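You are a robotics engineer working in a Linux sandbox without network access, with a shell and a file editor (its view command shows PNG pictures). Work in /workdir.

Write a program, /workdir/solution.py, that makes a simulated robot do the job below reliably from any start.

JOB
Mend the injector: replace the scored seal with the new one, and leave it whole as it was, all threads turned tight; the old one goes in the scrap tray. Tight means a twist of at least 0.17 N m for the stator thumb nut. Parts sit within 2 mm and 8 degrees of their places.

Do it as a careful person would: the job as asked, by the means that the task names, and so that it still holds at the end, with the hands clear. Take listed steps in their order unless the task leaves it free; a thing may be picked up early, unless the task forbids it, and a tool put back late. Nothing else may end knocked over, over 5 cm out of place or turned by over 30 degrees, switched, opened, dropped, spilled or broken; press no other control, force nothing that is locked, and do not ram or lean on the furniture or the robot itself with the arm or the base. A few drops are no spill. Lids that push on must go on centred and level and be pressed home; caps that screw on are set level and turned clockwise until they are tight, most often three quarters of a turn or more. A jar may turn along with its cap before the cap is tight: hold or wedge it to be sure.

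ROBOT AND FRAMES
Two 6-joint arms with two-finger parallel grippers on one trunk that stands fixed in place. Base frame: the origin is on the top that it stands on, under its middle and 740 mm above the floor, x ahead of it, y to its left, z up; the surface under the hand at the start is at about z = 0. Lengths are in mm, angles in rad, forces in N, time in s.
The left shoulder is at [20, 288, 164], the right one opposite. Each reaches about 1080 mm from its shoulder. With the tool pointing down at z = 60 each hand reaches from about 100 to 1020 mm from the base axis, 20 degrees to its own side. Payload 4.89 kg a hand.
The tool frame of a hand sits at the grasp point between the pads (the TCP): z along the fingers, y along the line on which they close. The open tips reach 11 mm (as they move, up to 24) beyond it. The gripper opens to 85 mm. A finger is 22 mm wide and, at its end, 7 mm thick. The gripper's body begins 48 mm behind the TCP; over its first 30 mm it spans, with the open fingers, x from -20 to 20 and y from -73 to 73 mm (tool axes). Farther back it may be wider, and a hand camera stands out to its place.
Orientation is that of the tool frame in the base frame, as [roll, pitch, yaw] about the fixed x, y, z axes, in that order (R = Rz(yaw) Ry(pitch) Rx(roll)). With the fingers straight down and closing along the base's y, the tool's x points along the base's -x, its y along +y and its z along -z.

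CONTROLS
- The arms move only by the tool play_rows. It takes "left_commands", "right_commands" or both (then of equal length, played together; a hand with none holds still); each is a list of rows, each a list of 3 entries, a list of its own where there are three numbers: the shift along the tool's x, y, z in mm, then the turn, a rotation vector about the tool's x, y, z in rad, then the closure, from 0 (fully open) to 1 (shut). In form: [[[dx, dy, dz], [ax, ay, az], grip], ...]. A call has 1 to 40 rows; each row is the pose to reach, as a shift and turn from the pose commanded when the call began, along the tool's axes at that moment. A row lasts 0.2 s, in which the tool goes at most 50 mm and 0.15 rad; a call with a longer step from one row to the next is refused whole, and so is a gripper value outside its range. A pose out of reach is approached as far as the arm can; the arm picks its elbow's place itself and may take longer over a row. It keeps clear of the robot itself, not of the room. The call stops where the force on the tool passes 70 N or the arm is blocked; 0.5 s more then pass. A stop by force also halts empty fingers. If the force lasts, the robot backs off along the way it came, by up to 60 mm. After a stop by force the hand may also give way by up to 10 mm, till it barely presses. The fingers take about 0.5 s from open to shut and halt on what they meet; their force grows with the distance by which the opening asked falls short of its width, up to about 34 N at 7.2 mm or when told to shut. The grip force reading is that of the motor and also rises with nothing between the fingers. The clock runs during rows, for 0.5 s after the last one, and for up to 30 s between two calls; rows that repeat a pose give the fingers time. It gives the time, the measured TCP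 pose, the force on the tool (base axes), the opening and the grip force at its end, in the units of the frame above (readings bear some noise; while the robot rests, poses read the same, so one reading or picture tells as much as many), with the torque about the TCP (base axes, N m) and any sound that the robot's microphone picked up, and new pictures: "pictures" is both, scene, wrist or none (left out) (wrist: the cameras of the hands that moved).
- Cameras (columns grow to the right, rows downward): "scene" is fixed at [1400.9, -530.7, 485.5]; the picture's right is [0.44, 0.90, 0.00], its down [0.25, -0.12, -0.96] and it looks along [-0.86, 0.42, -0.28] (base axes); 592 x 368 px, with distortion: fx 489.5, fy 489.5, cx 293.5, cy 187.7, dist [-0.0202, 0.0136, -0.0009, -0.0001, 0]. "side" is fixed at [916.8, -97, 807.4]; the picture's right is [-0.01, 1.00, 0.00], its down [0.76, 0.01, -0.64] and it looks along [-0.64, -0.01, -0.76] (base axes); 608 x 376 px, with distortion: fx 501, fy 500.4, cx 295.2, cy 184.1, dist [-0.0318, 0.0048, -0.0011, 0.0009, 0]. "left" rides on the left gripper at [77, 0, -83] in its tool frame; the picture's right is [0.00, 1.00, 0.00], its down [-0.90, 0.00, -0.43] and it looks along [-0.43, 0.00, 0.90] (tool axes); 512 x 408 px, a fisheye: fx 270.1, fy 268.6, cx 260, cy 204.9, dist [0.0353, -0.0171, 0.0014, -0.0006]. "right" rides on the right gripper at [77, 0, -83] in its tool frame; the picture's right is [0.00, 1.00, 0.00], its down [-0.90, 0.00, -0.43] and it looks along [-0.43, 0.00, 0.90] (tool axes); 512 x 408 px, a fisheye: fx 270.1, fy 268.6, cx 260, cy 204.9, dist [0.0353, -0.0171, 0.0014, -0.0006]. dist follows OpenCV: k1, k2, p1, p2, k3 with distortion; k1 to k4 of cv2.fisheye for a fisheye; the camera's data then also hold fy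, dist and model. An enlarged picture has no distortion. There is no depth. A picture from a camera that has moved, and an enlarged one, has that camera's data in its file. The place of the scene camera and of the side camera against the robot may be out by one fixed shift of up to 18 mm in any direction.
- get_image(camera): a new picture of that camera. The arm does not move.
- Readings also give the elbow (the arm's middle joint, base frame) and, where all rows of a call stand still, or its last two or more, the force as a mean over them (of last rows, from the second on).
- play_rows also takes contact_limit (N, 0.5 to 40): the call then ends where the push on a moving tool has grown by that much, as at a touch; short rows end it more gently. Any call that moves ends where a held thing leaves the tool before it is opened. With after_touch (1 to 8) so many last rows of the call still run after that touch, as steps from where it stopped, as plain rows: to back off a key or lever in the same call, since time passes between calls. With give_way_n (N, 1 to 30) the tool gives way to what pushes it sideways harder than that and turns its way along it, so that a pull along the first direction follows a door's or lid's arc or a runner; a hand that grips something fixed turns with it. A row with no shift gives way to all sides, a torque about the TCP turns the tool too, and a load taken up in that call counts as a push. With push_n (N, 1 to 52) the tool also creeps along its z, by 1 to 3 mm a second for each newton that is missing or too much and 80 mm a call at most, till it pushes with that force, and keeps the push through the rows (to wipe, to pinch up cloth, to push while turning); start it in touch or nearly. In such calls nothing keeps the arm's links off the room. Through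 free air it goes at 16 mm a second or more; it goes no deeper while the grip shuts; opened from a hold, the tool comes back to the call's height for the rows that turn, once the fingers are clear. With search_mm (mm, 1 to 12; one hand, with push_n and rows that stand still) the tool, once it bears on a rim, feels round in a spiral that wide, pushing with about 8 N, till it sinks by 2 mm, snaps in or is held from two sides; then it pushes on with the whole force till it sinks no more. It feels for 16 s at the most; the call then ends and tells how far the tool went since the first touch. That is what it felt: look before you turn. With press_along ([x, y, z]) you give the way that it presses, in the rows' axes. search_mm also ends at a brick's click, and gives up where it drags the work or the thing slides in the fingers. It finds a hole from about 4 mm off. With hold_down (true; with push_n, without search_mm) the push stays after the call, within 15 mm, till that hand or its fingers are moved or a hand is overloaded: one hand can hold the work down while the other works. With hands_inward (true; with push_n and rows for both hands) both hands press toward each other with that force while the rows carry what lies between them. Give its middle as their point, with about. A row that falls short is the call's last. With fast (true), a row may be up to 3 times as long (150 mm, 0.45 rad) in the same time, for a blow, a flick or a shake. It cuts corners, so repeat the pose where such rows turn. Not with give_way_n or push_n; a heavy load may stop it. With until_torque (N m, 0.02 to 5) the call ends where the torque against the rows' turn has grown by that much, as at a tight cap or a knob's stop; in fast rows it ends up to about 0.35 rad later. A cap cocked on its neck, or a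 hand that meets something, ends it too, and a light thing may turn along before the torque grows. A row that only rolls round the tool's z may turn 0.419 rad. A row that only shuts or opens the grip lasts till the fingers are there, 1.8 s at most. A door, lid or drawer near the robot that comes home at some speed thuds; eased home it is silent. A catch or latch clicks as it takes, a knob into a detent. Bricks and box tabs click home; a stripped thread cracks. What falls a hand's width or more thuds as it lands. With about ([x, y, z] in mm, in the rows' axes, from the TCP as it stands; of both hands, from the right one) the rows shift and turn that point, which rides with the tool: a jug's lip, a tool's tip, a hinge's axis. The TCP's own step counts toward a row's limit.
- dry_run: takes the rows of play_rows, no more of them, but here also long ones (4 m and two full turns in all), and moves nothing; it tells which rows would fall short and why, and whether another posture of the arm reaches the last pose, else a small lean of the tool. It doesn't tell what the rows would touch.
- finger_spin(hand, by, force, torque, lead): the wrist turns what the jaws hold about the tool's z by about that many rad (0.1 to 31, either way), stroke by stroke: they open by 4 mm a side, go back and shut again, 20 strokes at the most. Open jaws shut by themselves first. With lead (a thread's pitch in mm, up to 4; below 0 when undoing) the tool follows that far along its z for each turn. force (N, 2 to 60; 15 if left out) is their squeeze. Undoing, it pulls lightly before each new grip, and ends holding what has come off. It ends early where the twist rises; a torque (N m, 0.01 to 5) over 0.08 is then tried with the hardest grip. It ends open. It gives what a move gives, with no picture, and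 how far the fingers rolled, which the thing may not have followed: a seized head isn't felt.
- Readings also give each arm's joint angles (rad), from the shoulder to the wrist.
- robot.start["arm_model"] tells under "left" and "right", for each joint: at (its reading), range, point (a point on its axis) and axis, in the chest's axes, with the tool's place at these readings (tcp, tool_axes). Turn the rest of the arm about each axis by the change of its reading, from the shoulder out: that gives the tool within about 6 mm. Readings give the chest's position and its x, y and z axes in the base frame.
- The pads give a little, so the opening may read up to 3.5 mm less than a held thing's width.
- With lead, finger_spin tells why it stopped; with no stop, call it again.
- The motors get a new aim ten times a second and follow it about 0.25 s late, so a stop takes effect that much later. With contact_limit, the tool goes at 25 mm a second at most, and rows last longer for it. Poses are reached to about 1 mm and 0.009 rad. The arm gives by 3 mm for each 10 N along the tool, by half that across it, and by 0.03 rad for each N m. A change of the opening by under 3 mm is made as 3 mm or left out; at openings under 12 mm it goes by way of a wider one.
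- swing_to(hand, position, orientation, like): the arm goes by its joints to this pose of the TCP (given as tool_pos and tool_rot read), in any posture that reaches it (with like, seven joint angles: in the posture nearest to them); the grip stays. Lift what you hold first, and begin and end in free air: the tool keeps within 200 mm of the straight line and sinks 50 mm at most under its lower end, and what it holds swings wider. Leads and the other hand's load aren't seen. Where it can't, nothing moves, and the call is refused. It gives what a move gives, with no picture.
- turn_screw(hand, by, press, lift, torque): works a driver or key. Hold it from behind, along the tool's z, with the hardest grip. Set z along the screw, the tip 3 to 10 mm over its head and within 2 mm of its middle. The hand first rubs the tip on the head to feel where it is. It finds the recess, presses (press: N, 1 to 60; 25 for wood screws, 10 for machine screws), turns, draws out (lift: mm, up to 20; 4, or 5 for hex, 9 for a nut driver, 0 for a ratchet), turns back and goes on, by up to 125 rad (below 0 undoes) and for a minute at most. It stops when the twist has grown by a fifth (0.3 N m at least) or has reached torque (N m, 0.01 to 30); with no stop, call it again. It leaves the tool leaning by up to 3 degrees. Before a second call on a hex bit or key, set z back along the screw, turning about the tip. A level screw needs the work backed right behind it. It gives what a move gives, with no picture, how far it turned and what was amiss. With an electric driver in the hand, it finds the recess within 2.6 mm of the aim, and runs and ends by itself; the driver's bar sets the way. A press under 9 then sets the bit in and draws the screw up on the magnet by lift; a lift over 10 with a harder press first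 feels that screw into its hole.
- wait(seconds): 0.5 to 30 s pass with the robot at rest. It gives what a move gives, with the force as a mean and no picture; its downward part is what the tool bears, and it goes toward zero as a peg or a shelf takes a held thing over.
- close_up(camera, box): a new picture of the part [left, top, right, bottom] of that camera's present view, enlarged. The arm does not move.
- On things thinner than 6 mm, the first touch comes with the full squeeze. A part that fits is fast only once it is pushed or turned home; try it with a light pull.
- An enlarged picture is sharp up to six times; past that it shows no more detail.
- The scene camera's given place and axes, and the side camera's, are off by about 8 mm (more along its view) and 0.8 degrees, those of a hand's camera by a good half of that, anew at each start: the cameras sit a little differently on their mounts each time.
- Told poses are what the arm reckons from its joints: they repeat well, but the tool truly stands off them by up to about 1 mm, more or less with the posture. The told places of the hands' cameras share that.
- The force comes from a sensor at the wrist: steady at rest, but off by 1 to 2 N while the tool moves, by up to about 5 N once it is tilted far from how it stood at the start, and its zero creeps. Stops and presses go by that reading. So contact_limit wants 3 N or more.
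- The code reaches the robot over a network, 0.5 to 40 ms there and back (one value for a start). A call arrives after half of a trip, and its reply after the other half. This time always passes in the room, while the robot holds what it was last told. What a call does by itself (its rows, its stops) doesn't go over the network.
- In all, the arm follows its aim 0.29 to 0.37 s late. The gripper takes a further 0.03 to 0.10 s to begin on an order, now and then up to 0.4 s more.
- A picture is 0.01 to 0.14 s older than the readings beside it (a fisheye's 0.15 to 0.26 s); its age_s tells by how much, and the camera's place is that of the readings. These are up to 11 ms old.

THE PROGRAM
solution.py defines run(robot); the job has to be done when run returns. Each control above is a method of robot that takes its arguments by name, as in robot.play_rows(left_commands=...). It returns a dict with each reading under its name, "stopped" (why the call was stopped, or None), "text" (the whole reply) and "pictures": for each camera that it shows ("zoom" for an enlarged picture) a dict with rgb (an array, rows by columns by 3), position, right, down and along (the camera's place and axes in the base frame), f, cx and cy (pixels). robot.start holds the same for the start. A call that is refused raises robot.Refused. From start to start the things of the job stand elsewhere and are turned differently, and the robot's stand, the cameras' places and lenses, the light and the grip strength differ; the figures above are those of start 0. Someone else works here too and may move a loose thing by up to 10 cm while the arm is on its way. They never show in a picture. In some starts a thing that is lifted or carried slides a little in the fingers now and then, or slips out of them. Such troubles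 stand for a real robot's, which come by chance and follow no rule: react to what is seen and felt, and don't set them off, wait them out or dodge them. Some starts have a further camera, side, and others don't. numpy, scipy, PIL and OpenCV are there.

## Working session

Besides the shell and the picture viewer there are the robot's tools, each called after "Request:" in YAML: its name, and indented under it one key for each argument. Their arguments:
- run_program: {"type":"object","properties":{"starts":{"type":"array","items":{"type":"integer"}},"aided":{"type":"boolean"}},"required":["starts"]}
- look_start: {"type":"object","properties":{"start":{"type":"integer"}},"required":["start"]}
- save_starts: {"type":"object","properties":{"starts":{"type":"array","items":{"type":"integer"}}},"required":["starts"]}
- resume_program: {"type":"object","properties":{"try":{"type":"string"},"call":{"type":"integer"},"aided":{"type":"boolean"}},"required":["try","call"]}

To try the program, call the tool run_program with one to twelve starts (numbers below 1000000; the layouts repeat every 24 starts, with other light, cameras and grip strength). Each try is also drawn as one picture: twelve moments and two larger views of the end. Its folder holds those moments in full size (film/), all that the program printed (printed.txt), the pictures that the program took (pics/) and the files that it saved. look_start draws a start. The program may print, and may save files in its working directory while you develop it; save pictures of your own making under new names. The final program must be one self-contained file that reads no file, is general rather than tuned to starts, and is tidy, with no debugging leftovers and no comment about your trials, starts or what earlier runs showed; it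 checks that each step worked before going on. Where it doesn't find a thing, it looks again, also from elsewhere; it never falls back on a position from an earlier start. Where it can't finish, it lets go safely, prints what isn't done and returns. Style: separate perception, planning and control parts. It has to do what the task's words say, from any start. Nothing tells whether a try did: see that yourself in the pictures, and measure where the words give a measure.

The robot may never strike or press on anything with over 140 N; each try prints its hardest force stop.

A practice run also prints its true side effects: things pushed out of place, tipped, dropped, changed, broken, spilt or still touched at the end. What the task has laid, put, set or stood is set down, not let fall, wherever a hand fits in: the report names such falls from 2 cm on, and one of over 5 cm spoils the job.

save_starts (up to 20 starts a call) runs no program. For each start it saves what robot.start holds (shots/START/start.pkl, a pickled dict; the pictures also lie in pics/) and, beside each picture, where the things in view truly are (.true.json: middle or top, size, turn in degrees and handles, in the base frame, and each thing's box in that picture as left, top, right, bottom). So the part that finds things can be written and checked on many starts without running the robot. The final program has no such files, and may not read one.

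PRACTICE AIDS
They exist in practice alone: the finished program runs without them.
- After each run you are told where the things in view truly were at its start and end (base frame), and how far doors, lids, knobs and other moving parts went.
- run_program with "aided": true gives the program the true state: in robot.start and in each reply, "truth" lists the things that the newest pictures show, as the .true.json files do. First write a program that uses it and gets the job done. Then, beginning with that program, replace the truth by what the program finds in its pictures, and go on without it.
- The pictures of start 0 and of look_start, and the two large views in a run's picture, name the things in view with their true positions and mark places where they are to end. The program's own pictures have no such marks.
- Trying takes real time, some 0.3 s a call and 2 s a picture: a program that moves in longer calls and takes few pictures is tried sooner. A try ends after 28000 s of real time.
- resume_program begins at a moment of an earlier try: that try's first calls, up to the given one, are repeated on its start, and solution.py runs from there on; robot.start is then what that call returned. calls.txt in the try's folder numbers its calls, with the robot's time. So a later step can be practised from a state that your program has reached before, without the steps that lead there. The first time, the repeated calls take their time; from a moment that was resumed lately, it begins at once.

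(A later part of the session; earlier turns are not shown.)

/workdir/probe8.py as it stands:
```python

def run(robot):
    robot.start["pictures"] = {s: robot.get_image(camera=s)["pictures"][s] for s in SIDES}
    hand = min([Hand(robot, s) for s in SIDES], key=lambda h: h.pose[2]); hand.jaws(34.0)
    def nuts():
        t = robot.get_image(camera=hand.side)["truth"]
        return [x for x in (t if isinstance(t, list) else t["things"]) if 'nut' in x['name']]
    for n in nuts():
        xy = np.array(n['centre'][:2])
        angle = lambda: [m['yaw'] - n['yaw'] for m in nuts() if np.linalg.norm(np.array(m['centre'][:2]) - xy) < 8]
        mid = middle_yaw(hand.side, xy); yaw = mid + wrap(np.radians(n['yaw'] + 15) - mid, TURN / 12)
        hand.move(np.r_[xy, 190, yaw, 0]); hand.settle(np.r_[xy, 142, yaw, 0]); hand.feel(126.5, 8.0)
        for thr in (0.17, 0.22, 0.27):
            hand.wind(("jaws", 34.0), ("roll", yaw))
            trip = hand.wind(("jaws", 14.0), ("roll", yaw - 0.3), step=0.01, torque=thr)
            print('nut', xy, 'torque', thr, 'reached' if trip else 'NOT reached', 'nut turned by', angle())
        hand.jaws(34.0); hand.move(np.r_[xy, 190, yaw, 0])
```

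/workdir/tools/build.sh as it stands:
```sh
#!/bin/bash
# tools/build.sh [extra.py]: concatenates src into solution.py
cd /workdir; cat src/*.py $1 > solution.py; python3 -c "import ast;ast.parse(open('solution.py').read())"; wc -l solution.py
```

View /workdir/runs/056_start165/film.png

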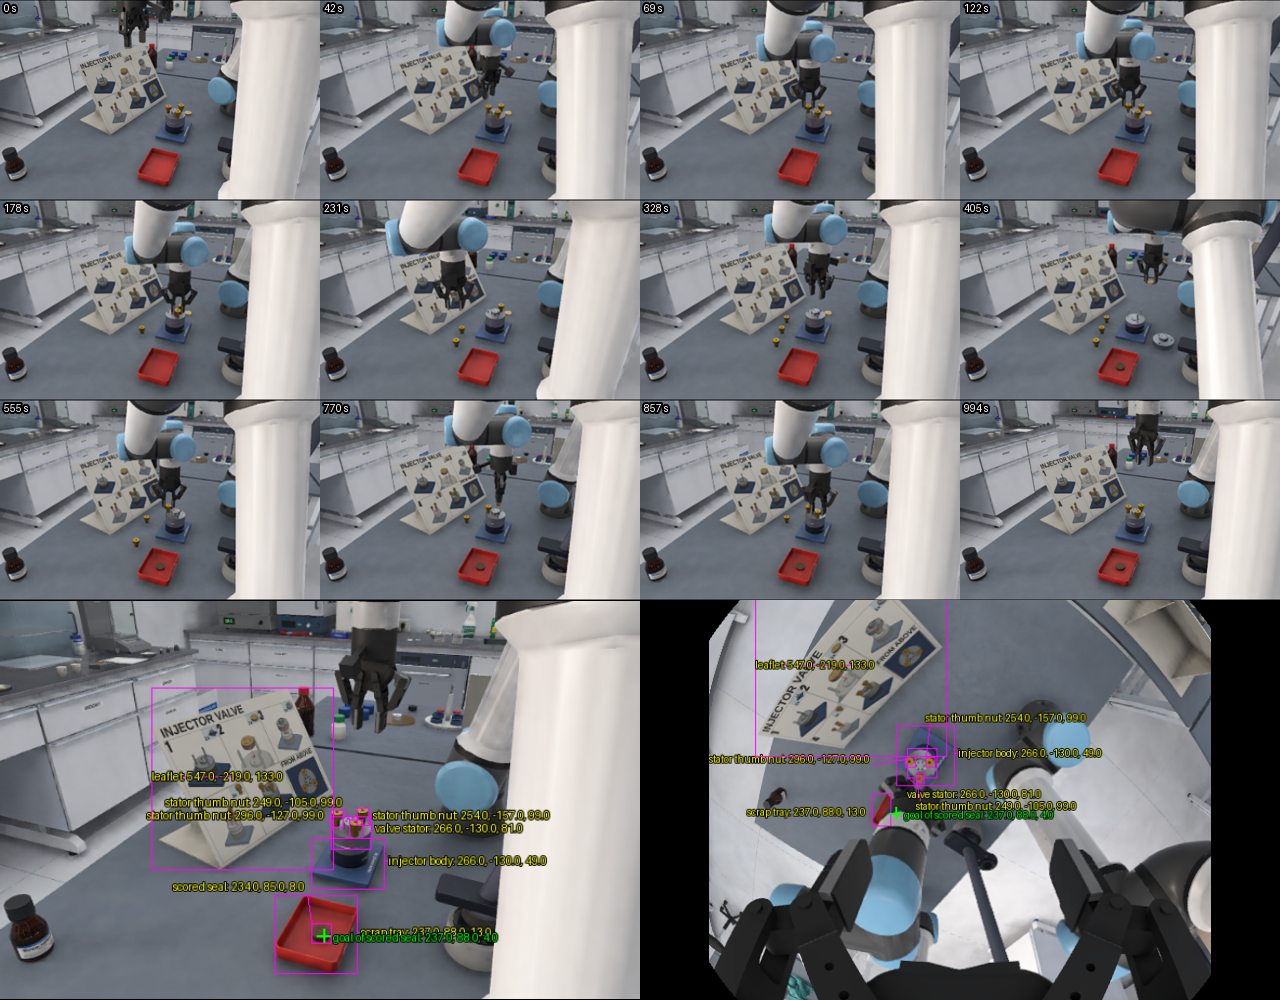

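View /workdir/runs/056_start162/film.png

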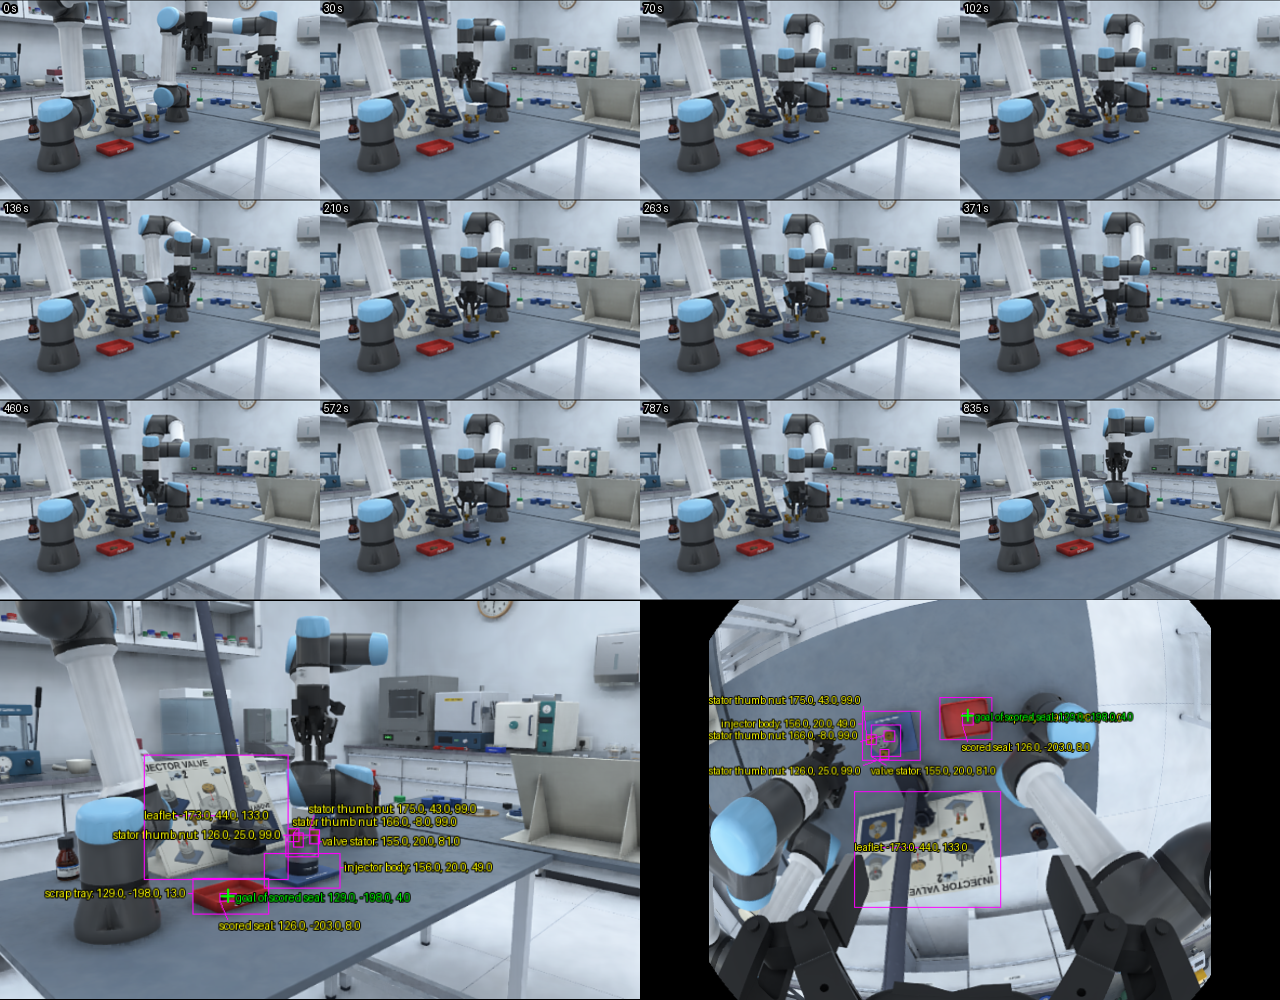

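View /workdir/runs/056_start163/film.png

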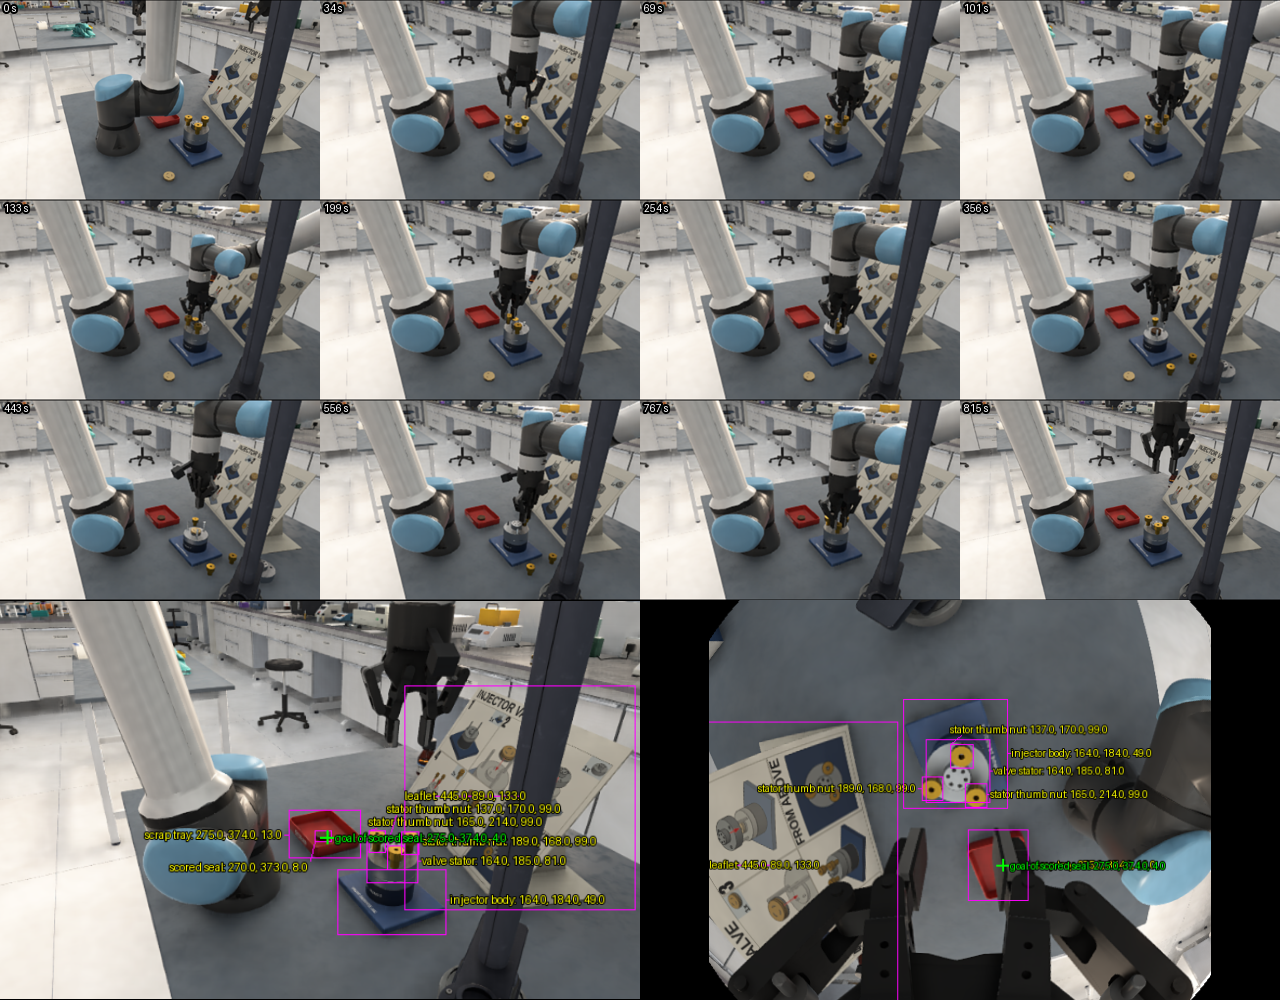

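View /workdir/runs/056_start168/film.png

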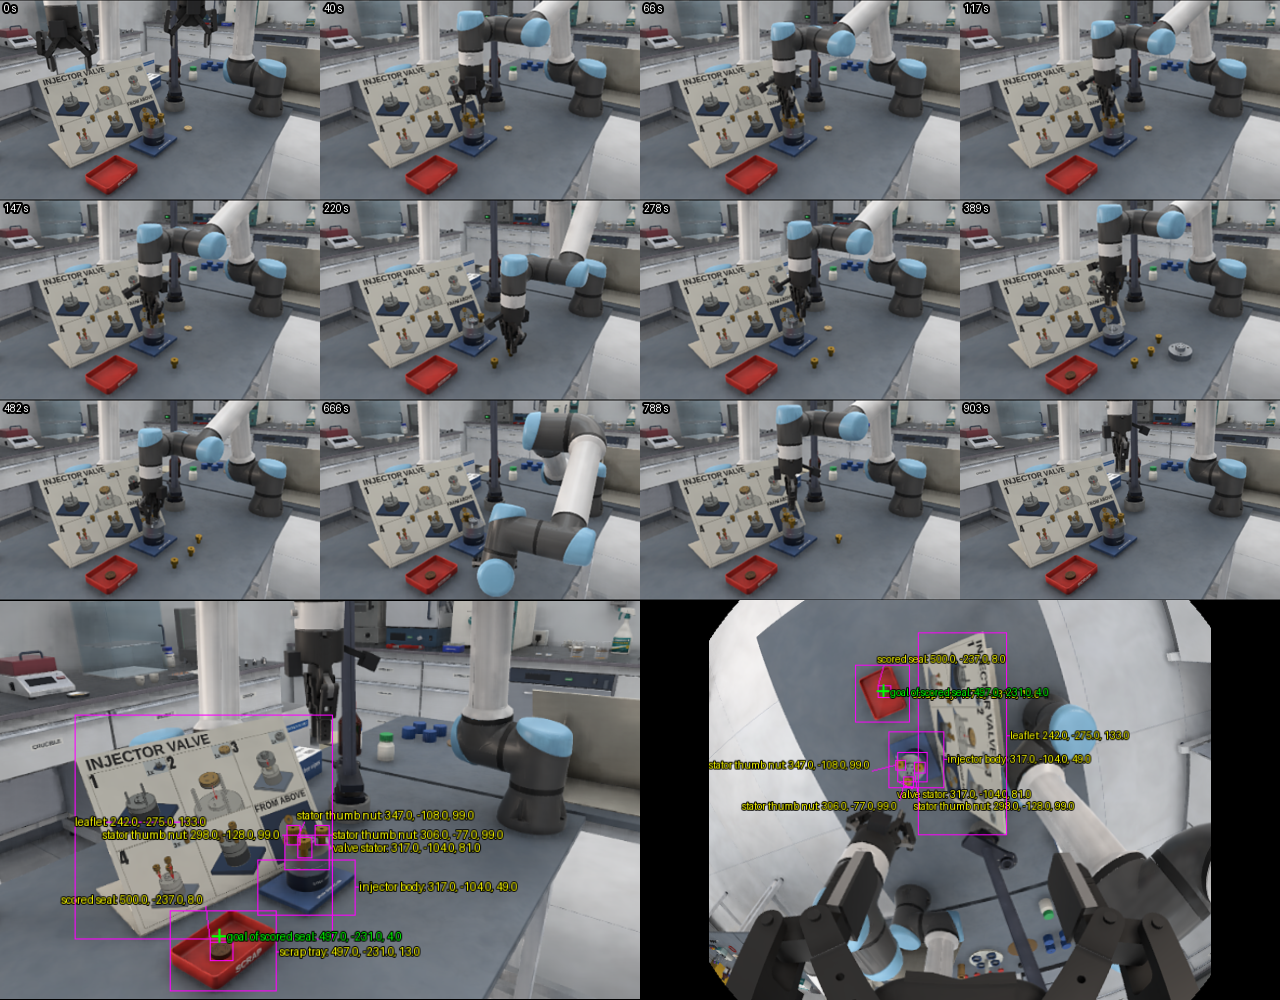

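```bash
cd /workdir && ls runs/056_start163/film; python3 - <<'E'
import cv2,glob,numpy as np
f=sorted(glob.glob('runs/056_start163/film/*'))
im=[cv2.imread(x) for x in f]
im=[i for i in im if i is not None]
h,w=im[0].shape[:2]
cr=[cv2.resize(i[int(.3*h):,int(.4*w):int(.92*w)],(430,380),interpolation=cv2.INTER_CUBIC) for i in im[4:10]]
cv2.imwrite('view/c163.png',np.vstack([np.hstack(cr[:3]),np.hstack(cr[3:])]))
E
tools/build.sh probe8.py
```

```text
00_0s.png
01_34s.png
02_69s.png
03_101s.png
04_133s.png
05_199s.png
06_254s.png
07_356s.png
08_443s.png
09_556s.png
10_767s.png
11_815s.png
2140 solution.py
```

View /workdir/view/c163.png

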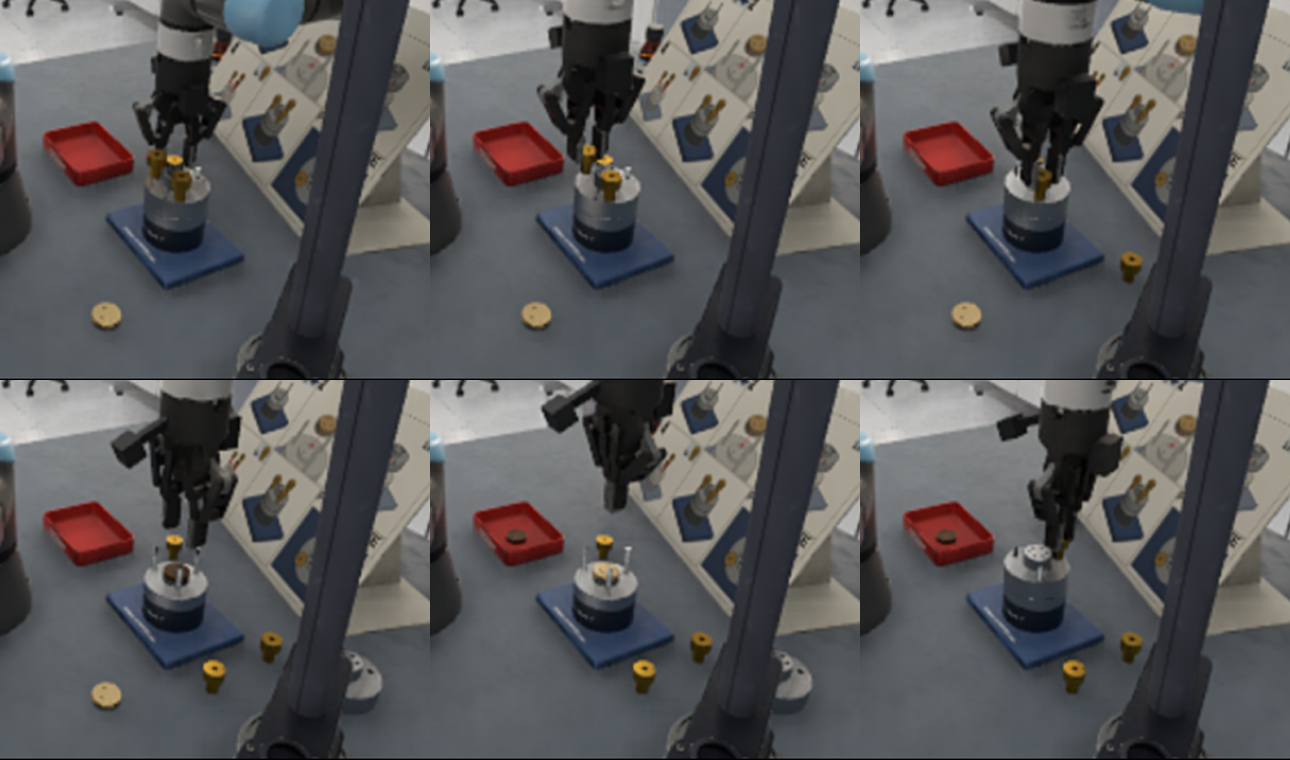

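Request:
resume_program:
  try: "056_start165"
  call: 455
  aided: true

```text
start 165: the program ran to its end; ended at 1053 s after 49 calls; force stops 0; side effects: none; picture: runs/057_start165/film.png
truly, at the start (base frame, mm): new seal middle [260.0, -291.0, 4.0], turned 0.0 degrees; valve stator middle [267.0, -130.0, 81.0], turned -85.0 degrees; stator thumb nut middle [296.0, -127.0, 99.0], turned -85.0 degrees; stator thumb nut middle [249.0, -105.0, 99.0], turned -85.0 degrees; stator thumb nut middle [254.0, -157.0, 99.0], turned -85.0 degrees; scrap top [237.0, 88.0, 4.0], turned -85.0 degrees; leaflet middle [547.0, -219.0, 133.0], turned -99.0 degrees; injector body middle [267.0, -130.0, 49.0], turned -85.0 degrees; scrap tray middle [237.0, 88.0, 13.0], turned -85.0 degrees
truly, at the end (base frame, mm): new seal middle [266.0, -130.0, 71.0], turned -85.0 degrees; valve stator middle [266.0, -130.0, 81.0], turned -84.0 degrees; stator thumb nut middle [296.0, -127.0, 99.0], turned 70.0 degrees; stator thumb nut middle [249.0, -105.0, 99.0], turned 133.0 degrees; stator thumb nut middle [254.0, -157.0, 99.0], turned 70.0 degrees; scored seal middle [234.0, 85.0, 8.0], turned -83.0 degrees; scrap top [237.0, 88.0, 4.0], turned -85.0 degrees; injector body middle [266.0, -130.0, 49.0], turned -85.0 degrees; scrap tray middle [237.0, 88.0, 13.0], turned -85.0 degrees; leaflet middle [547.0, -219.0, 133.0], turned -99.0 degrees
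nut [ 296. -127.] torque 0.17 reached nut turned by [0.0]
nut [ 296. -127.] torque 0.22 reached nut turned by [0.0]
nut [ 296. -127.] torque 0.27 reached nut turned by [0.0]
nut [ 249. -105.] torque 0.17 reached nut turned by [0.0]
nut [ 249. -105.] torque 0.22 reached nut turned by [0.0]
nut [ 249. -105.] torque 0.27 reached nut turned by [0.0]
nut [ 254. -157.] torque 0.17 reached nut turned by [0.0]
nut [ 254. -157.] torque 0.22 reached nut turned by [0.0]
nut [ 254. -157.] torque 0.27 reached nut turned by [0.0]
```

```bash
cd /workdir && cp data/sol_055.py solution.py && md5sum solution.py runs/056_start173/solution.py && grep -n -E "truth|open\(|pickle|imwrite|resource|start [0-9]|^import|^from" solution.py; grep -c "^def run" solution.py; python3 -c "import solution"
```

```text
67fb644c003ca90288a76d399eaf31c2  solution.py
67fb644c003ca90288a76d399eaf31c2  runs/056_start173/solution.py
10:import contextlib
11:import itertools
12:from collections import namedtuple
14:import cv2
15:import numpy as np
16:from scipy import ndimage
17:from scipy.optimize import least_squares
18:from scipy.spatial.transform import Rotation
1
```

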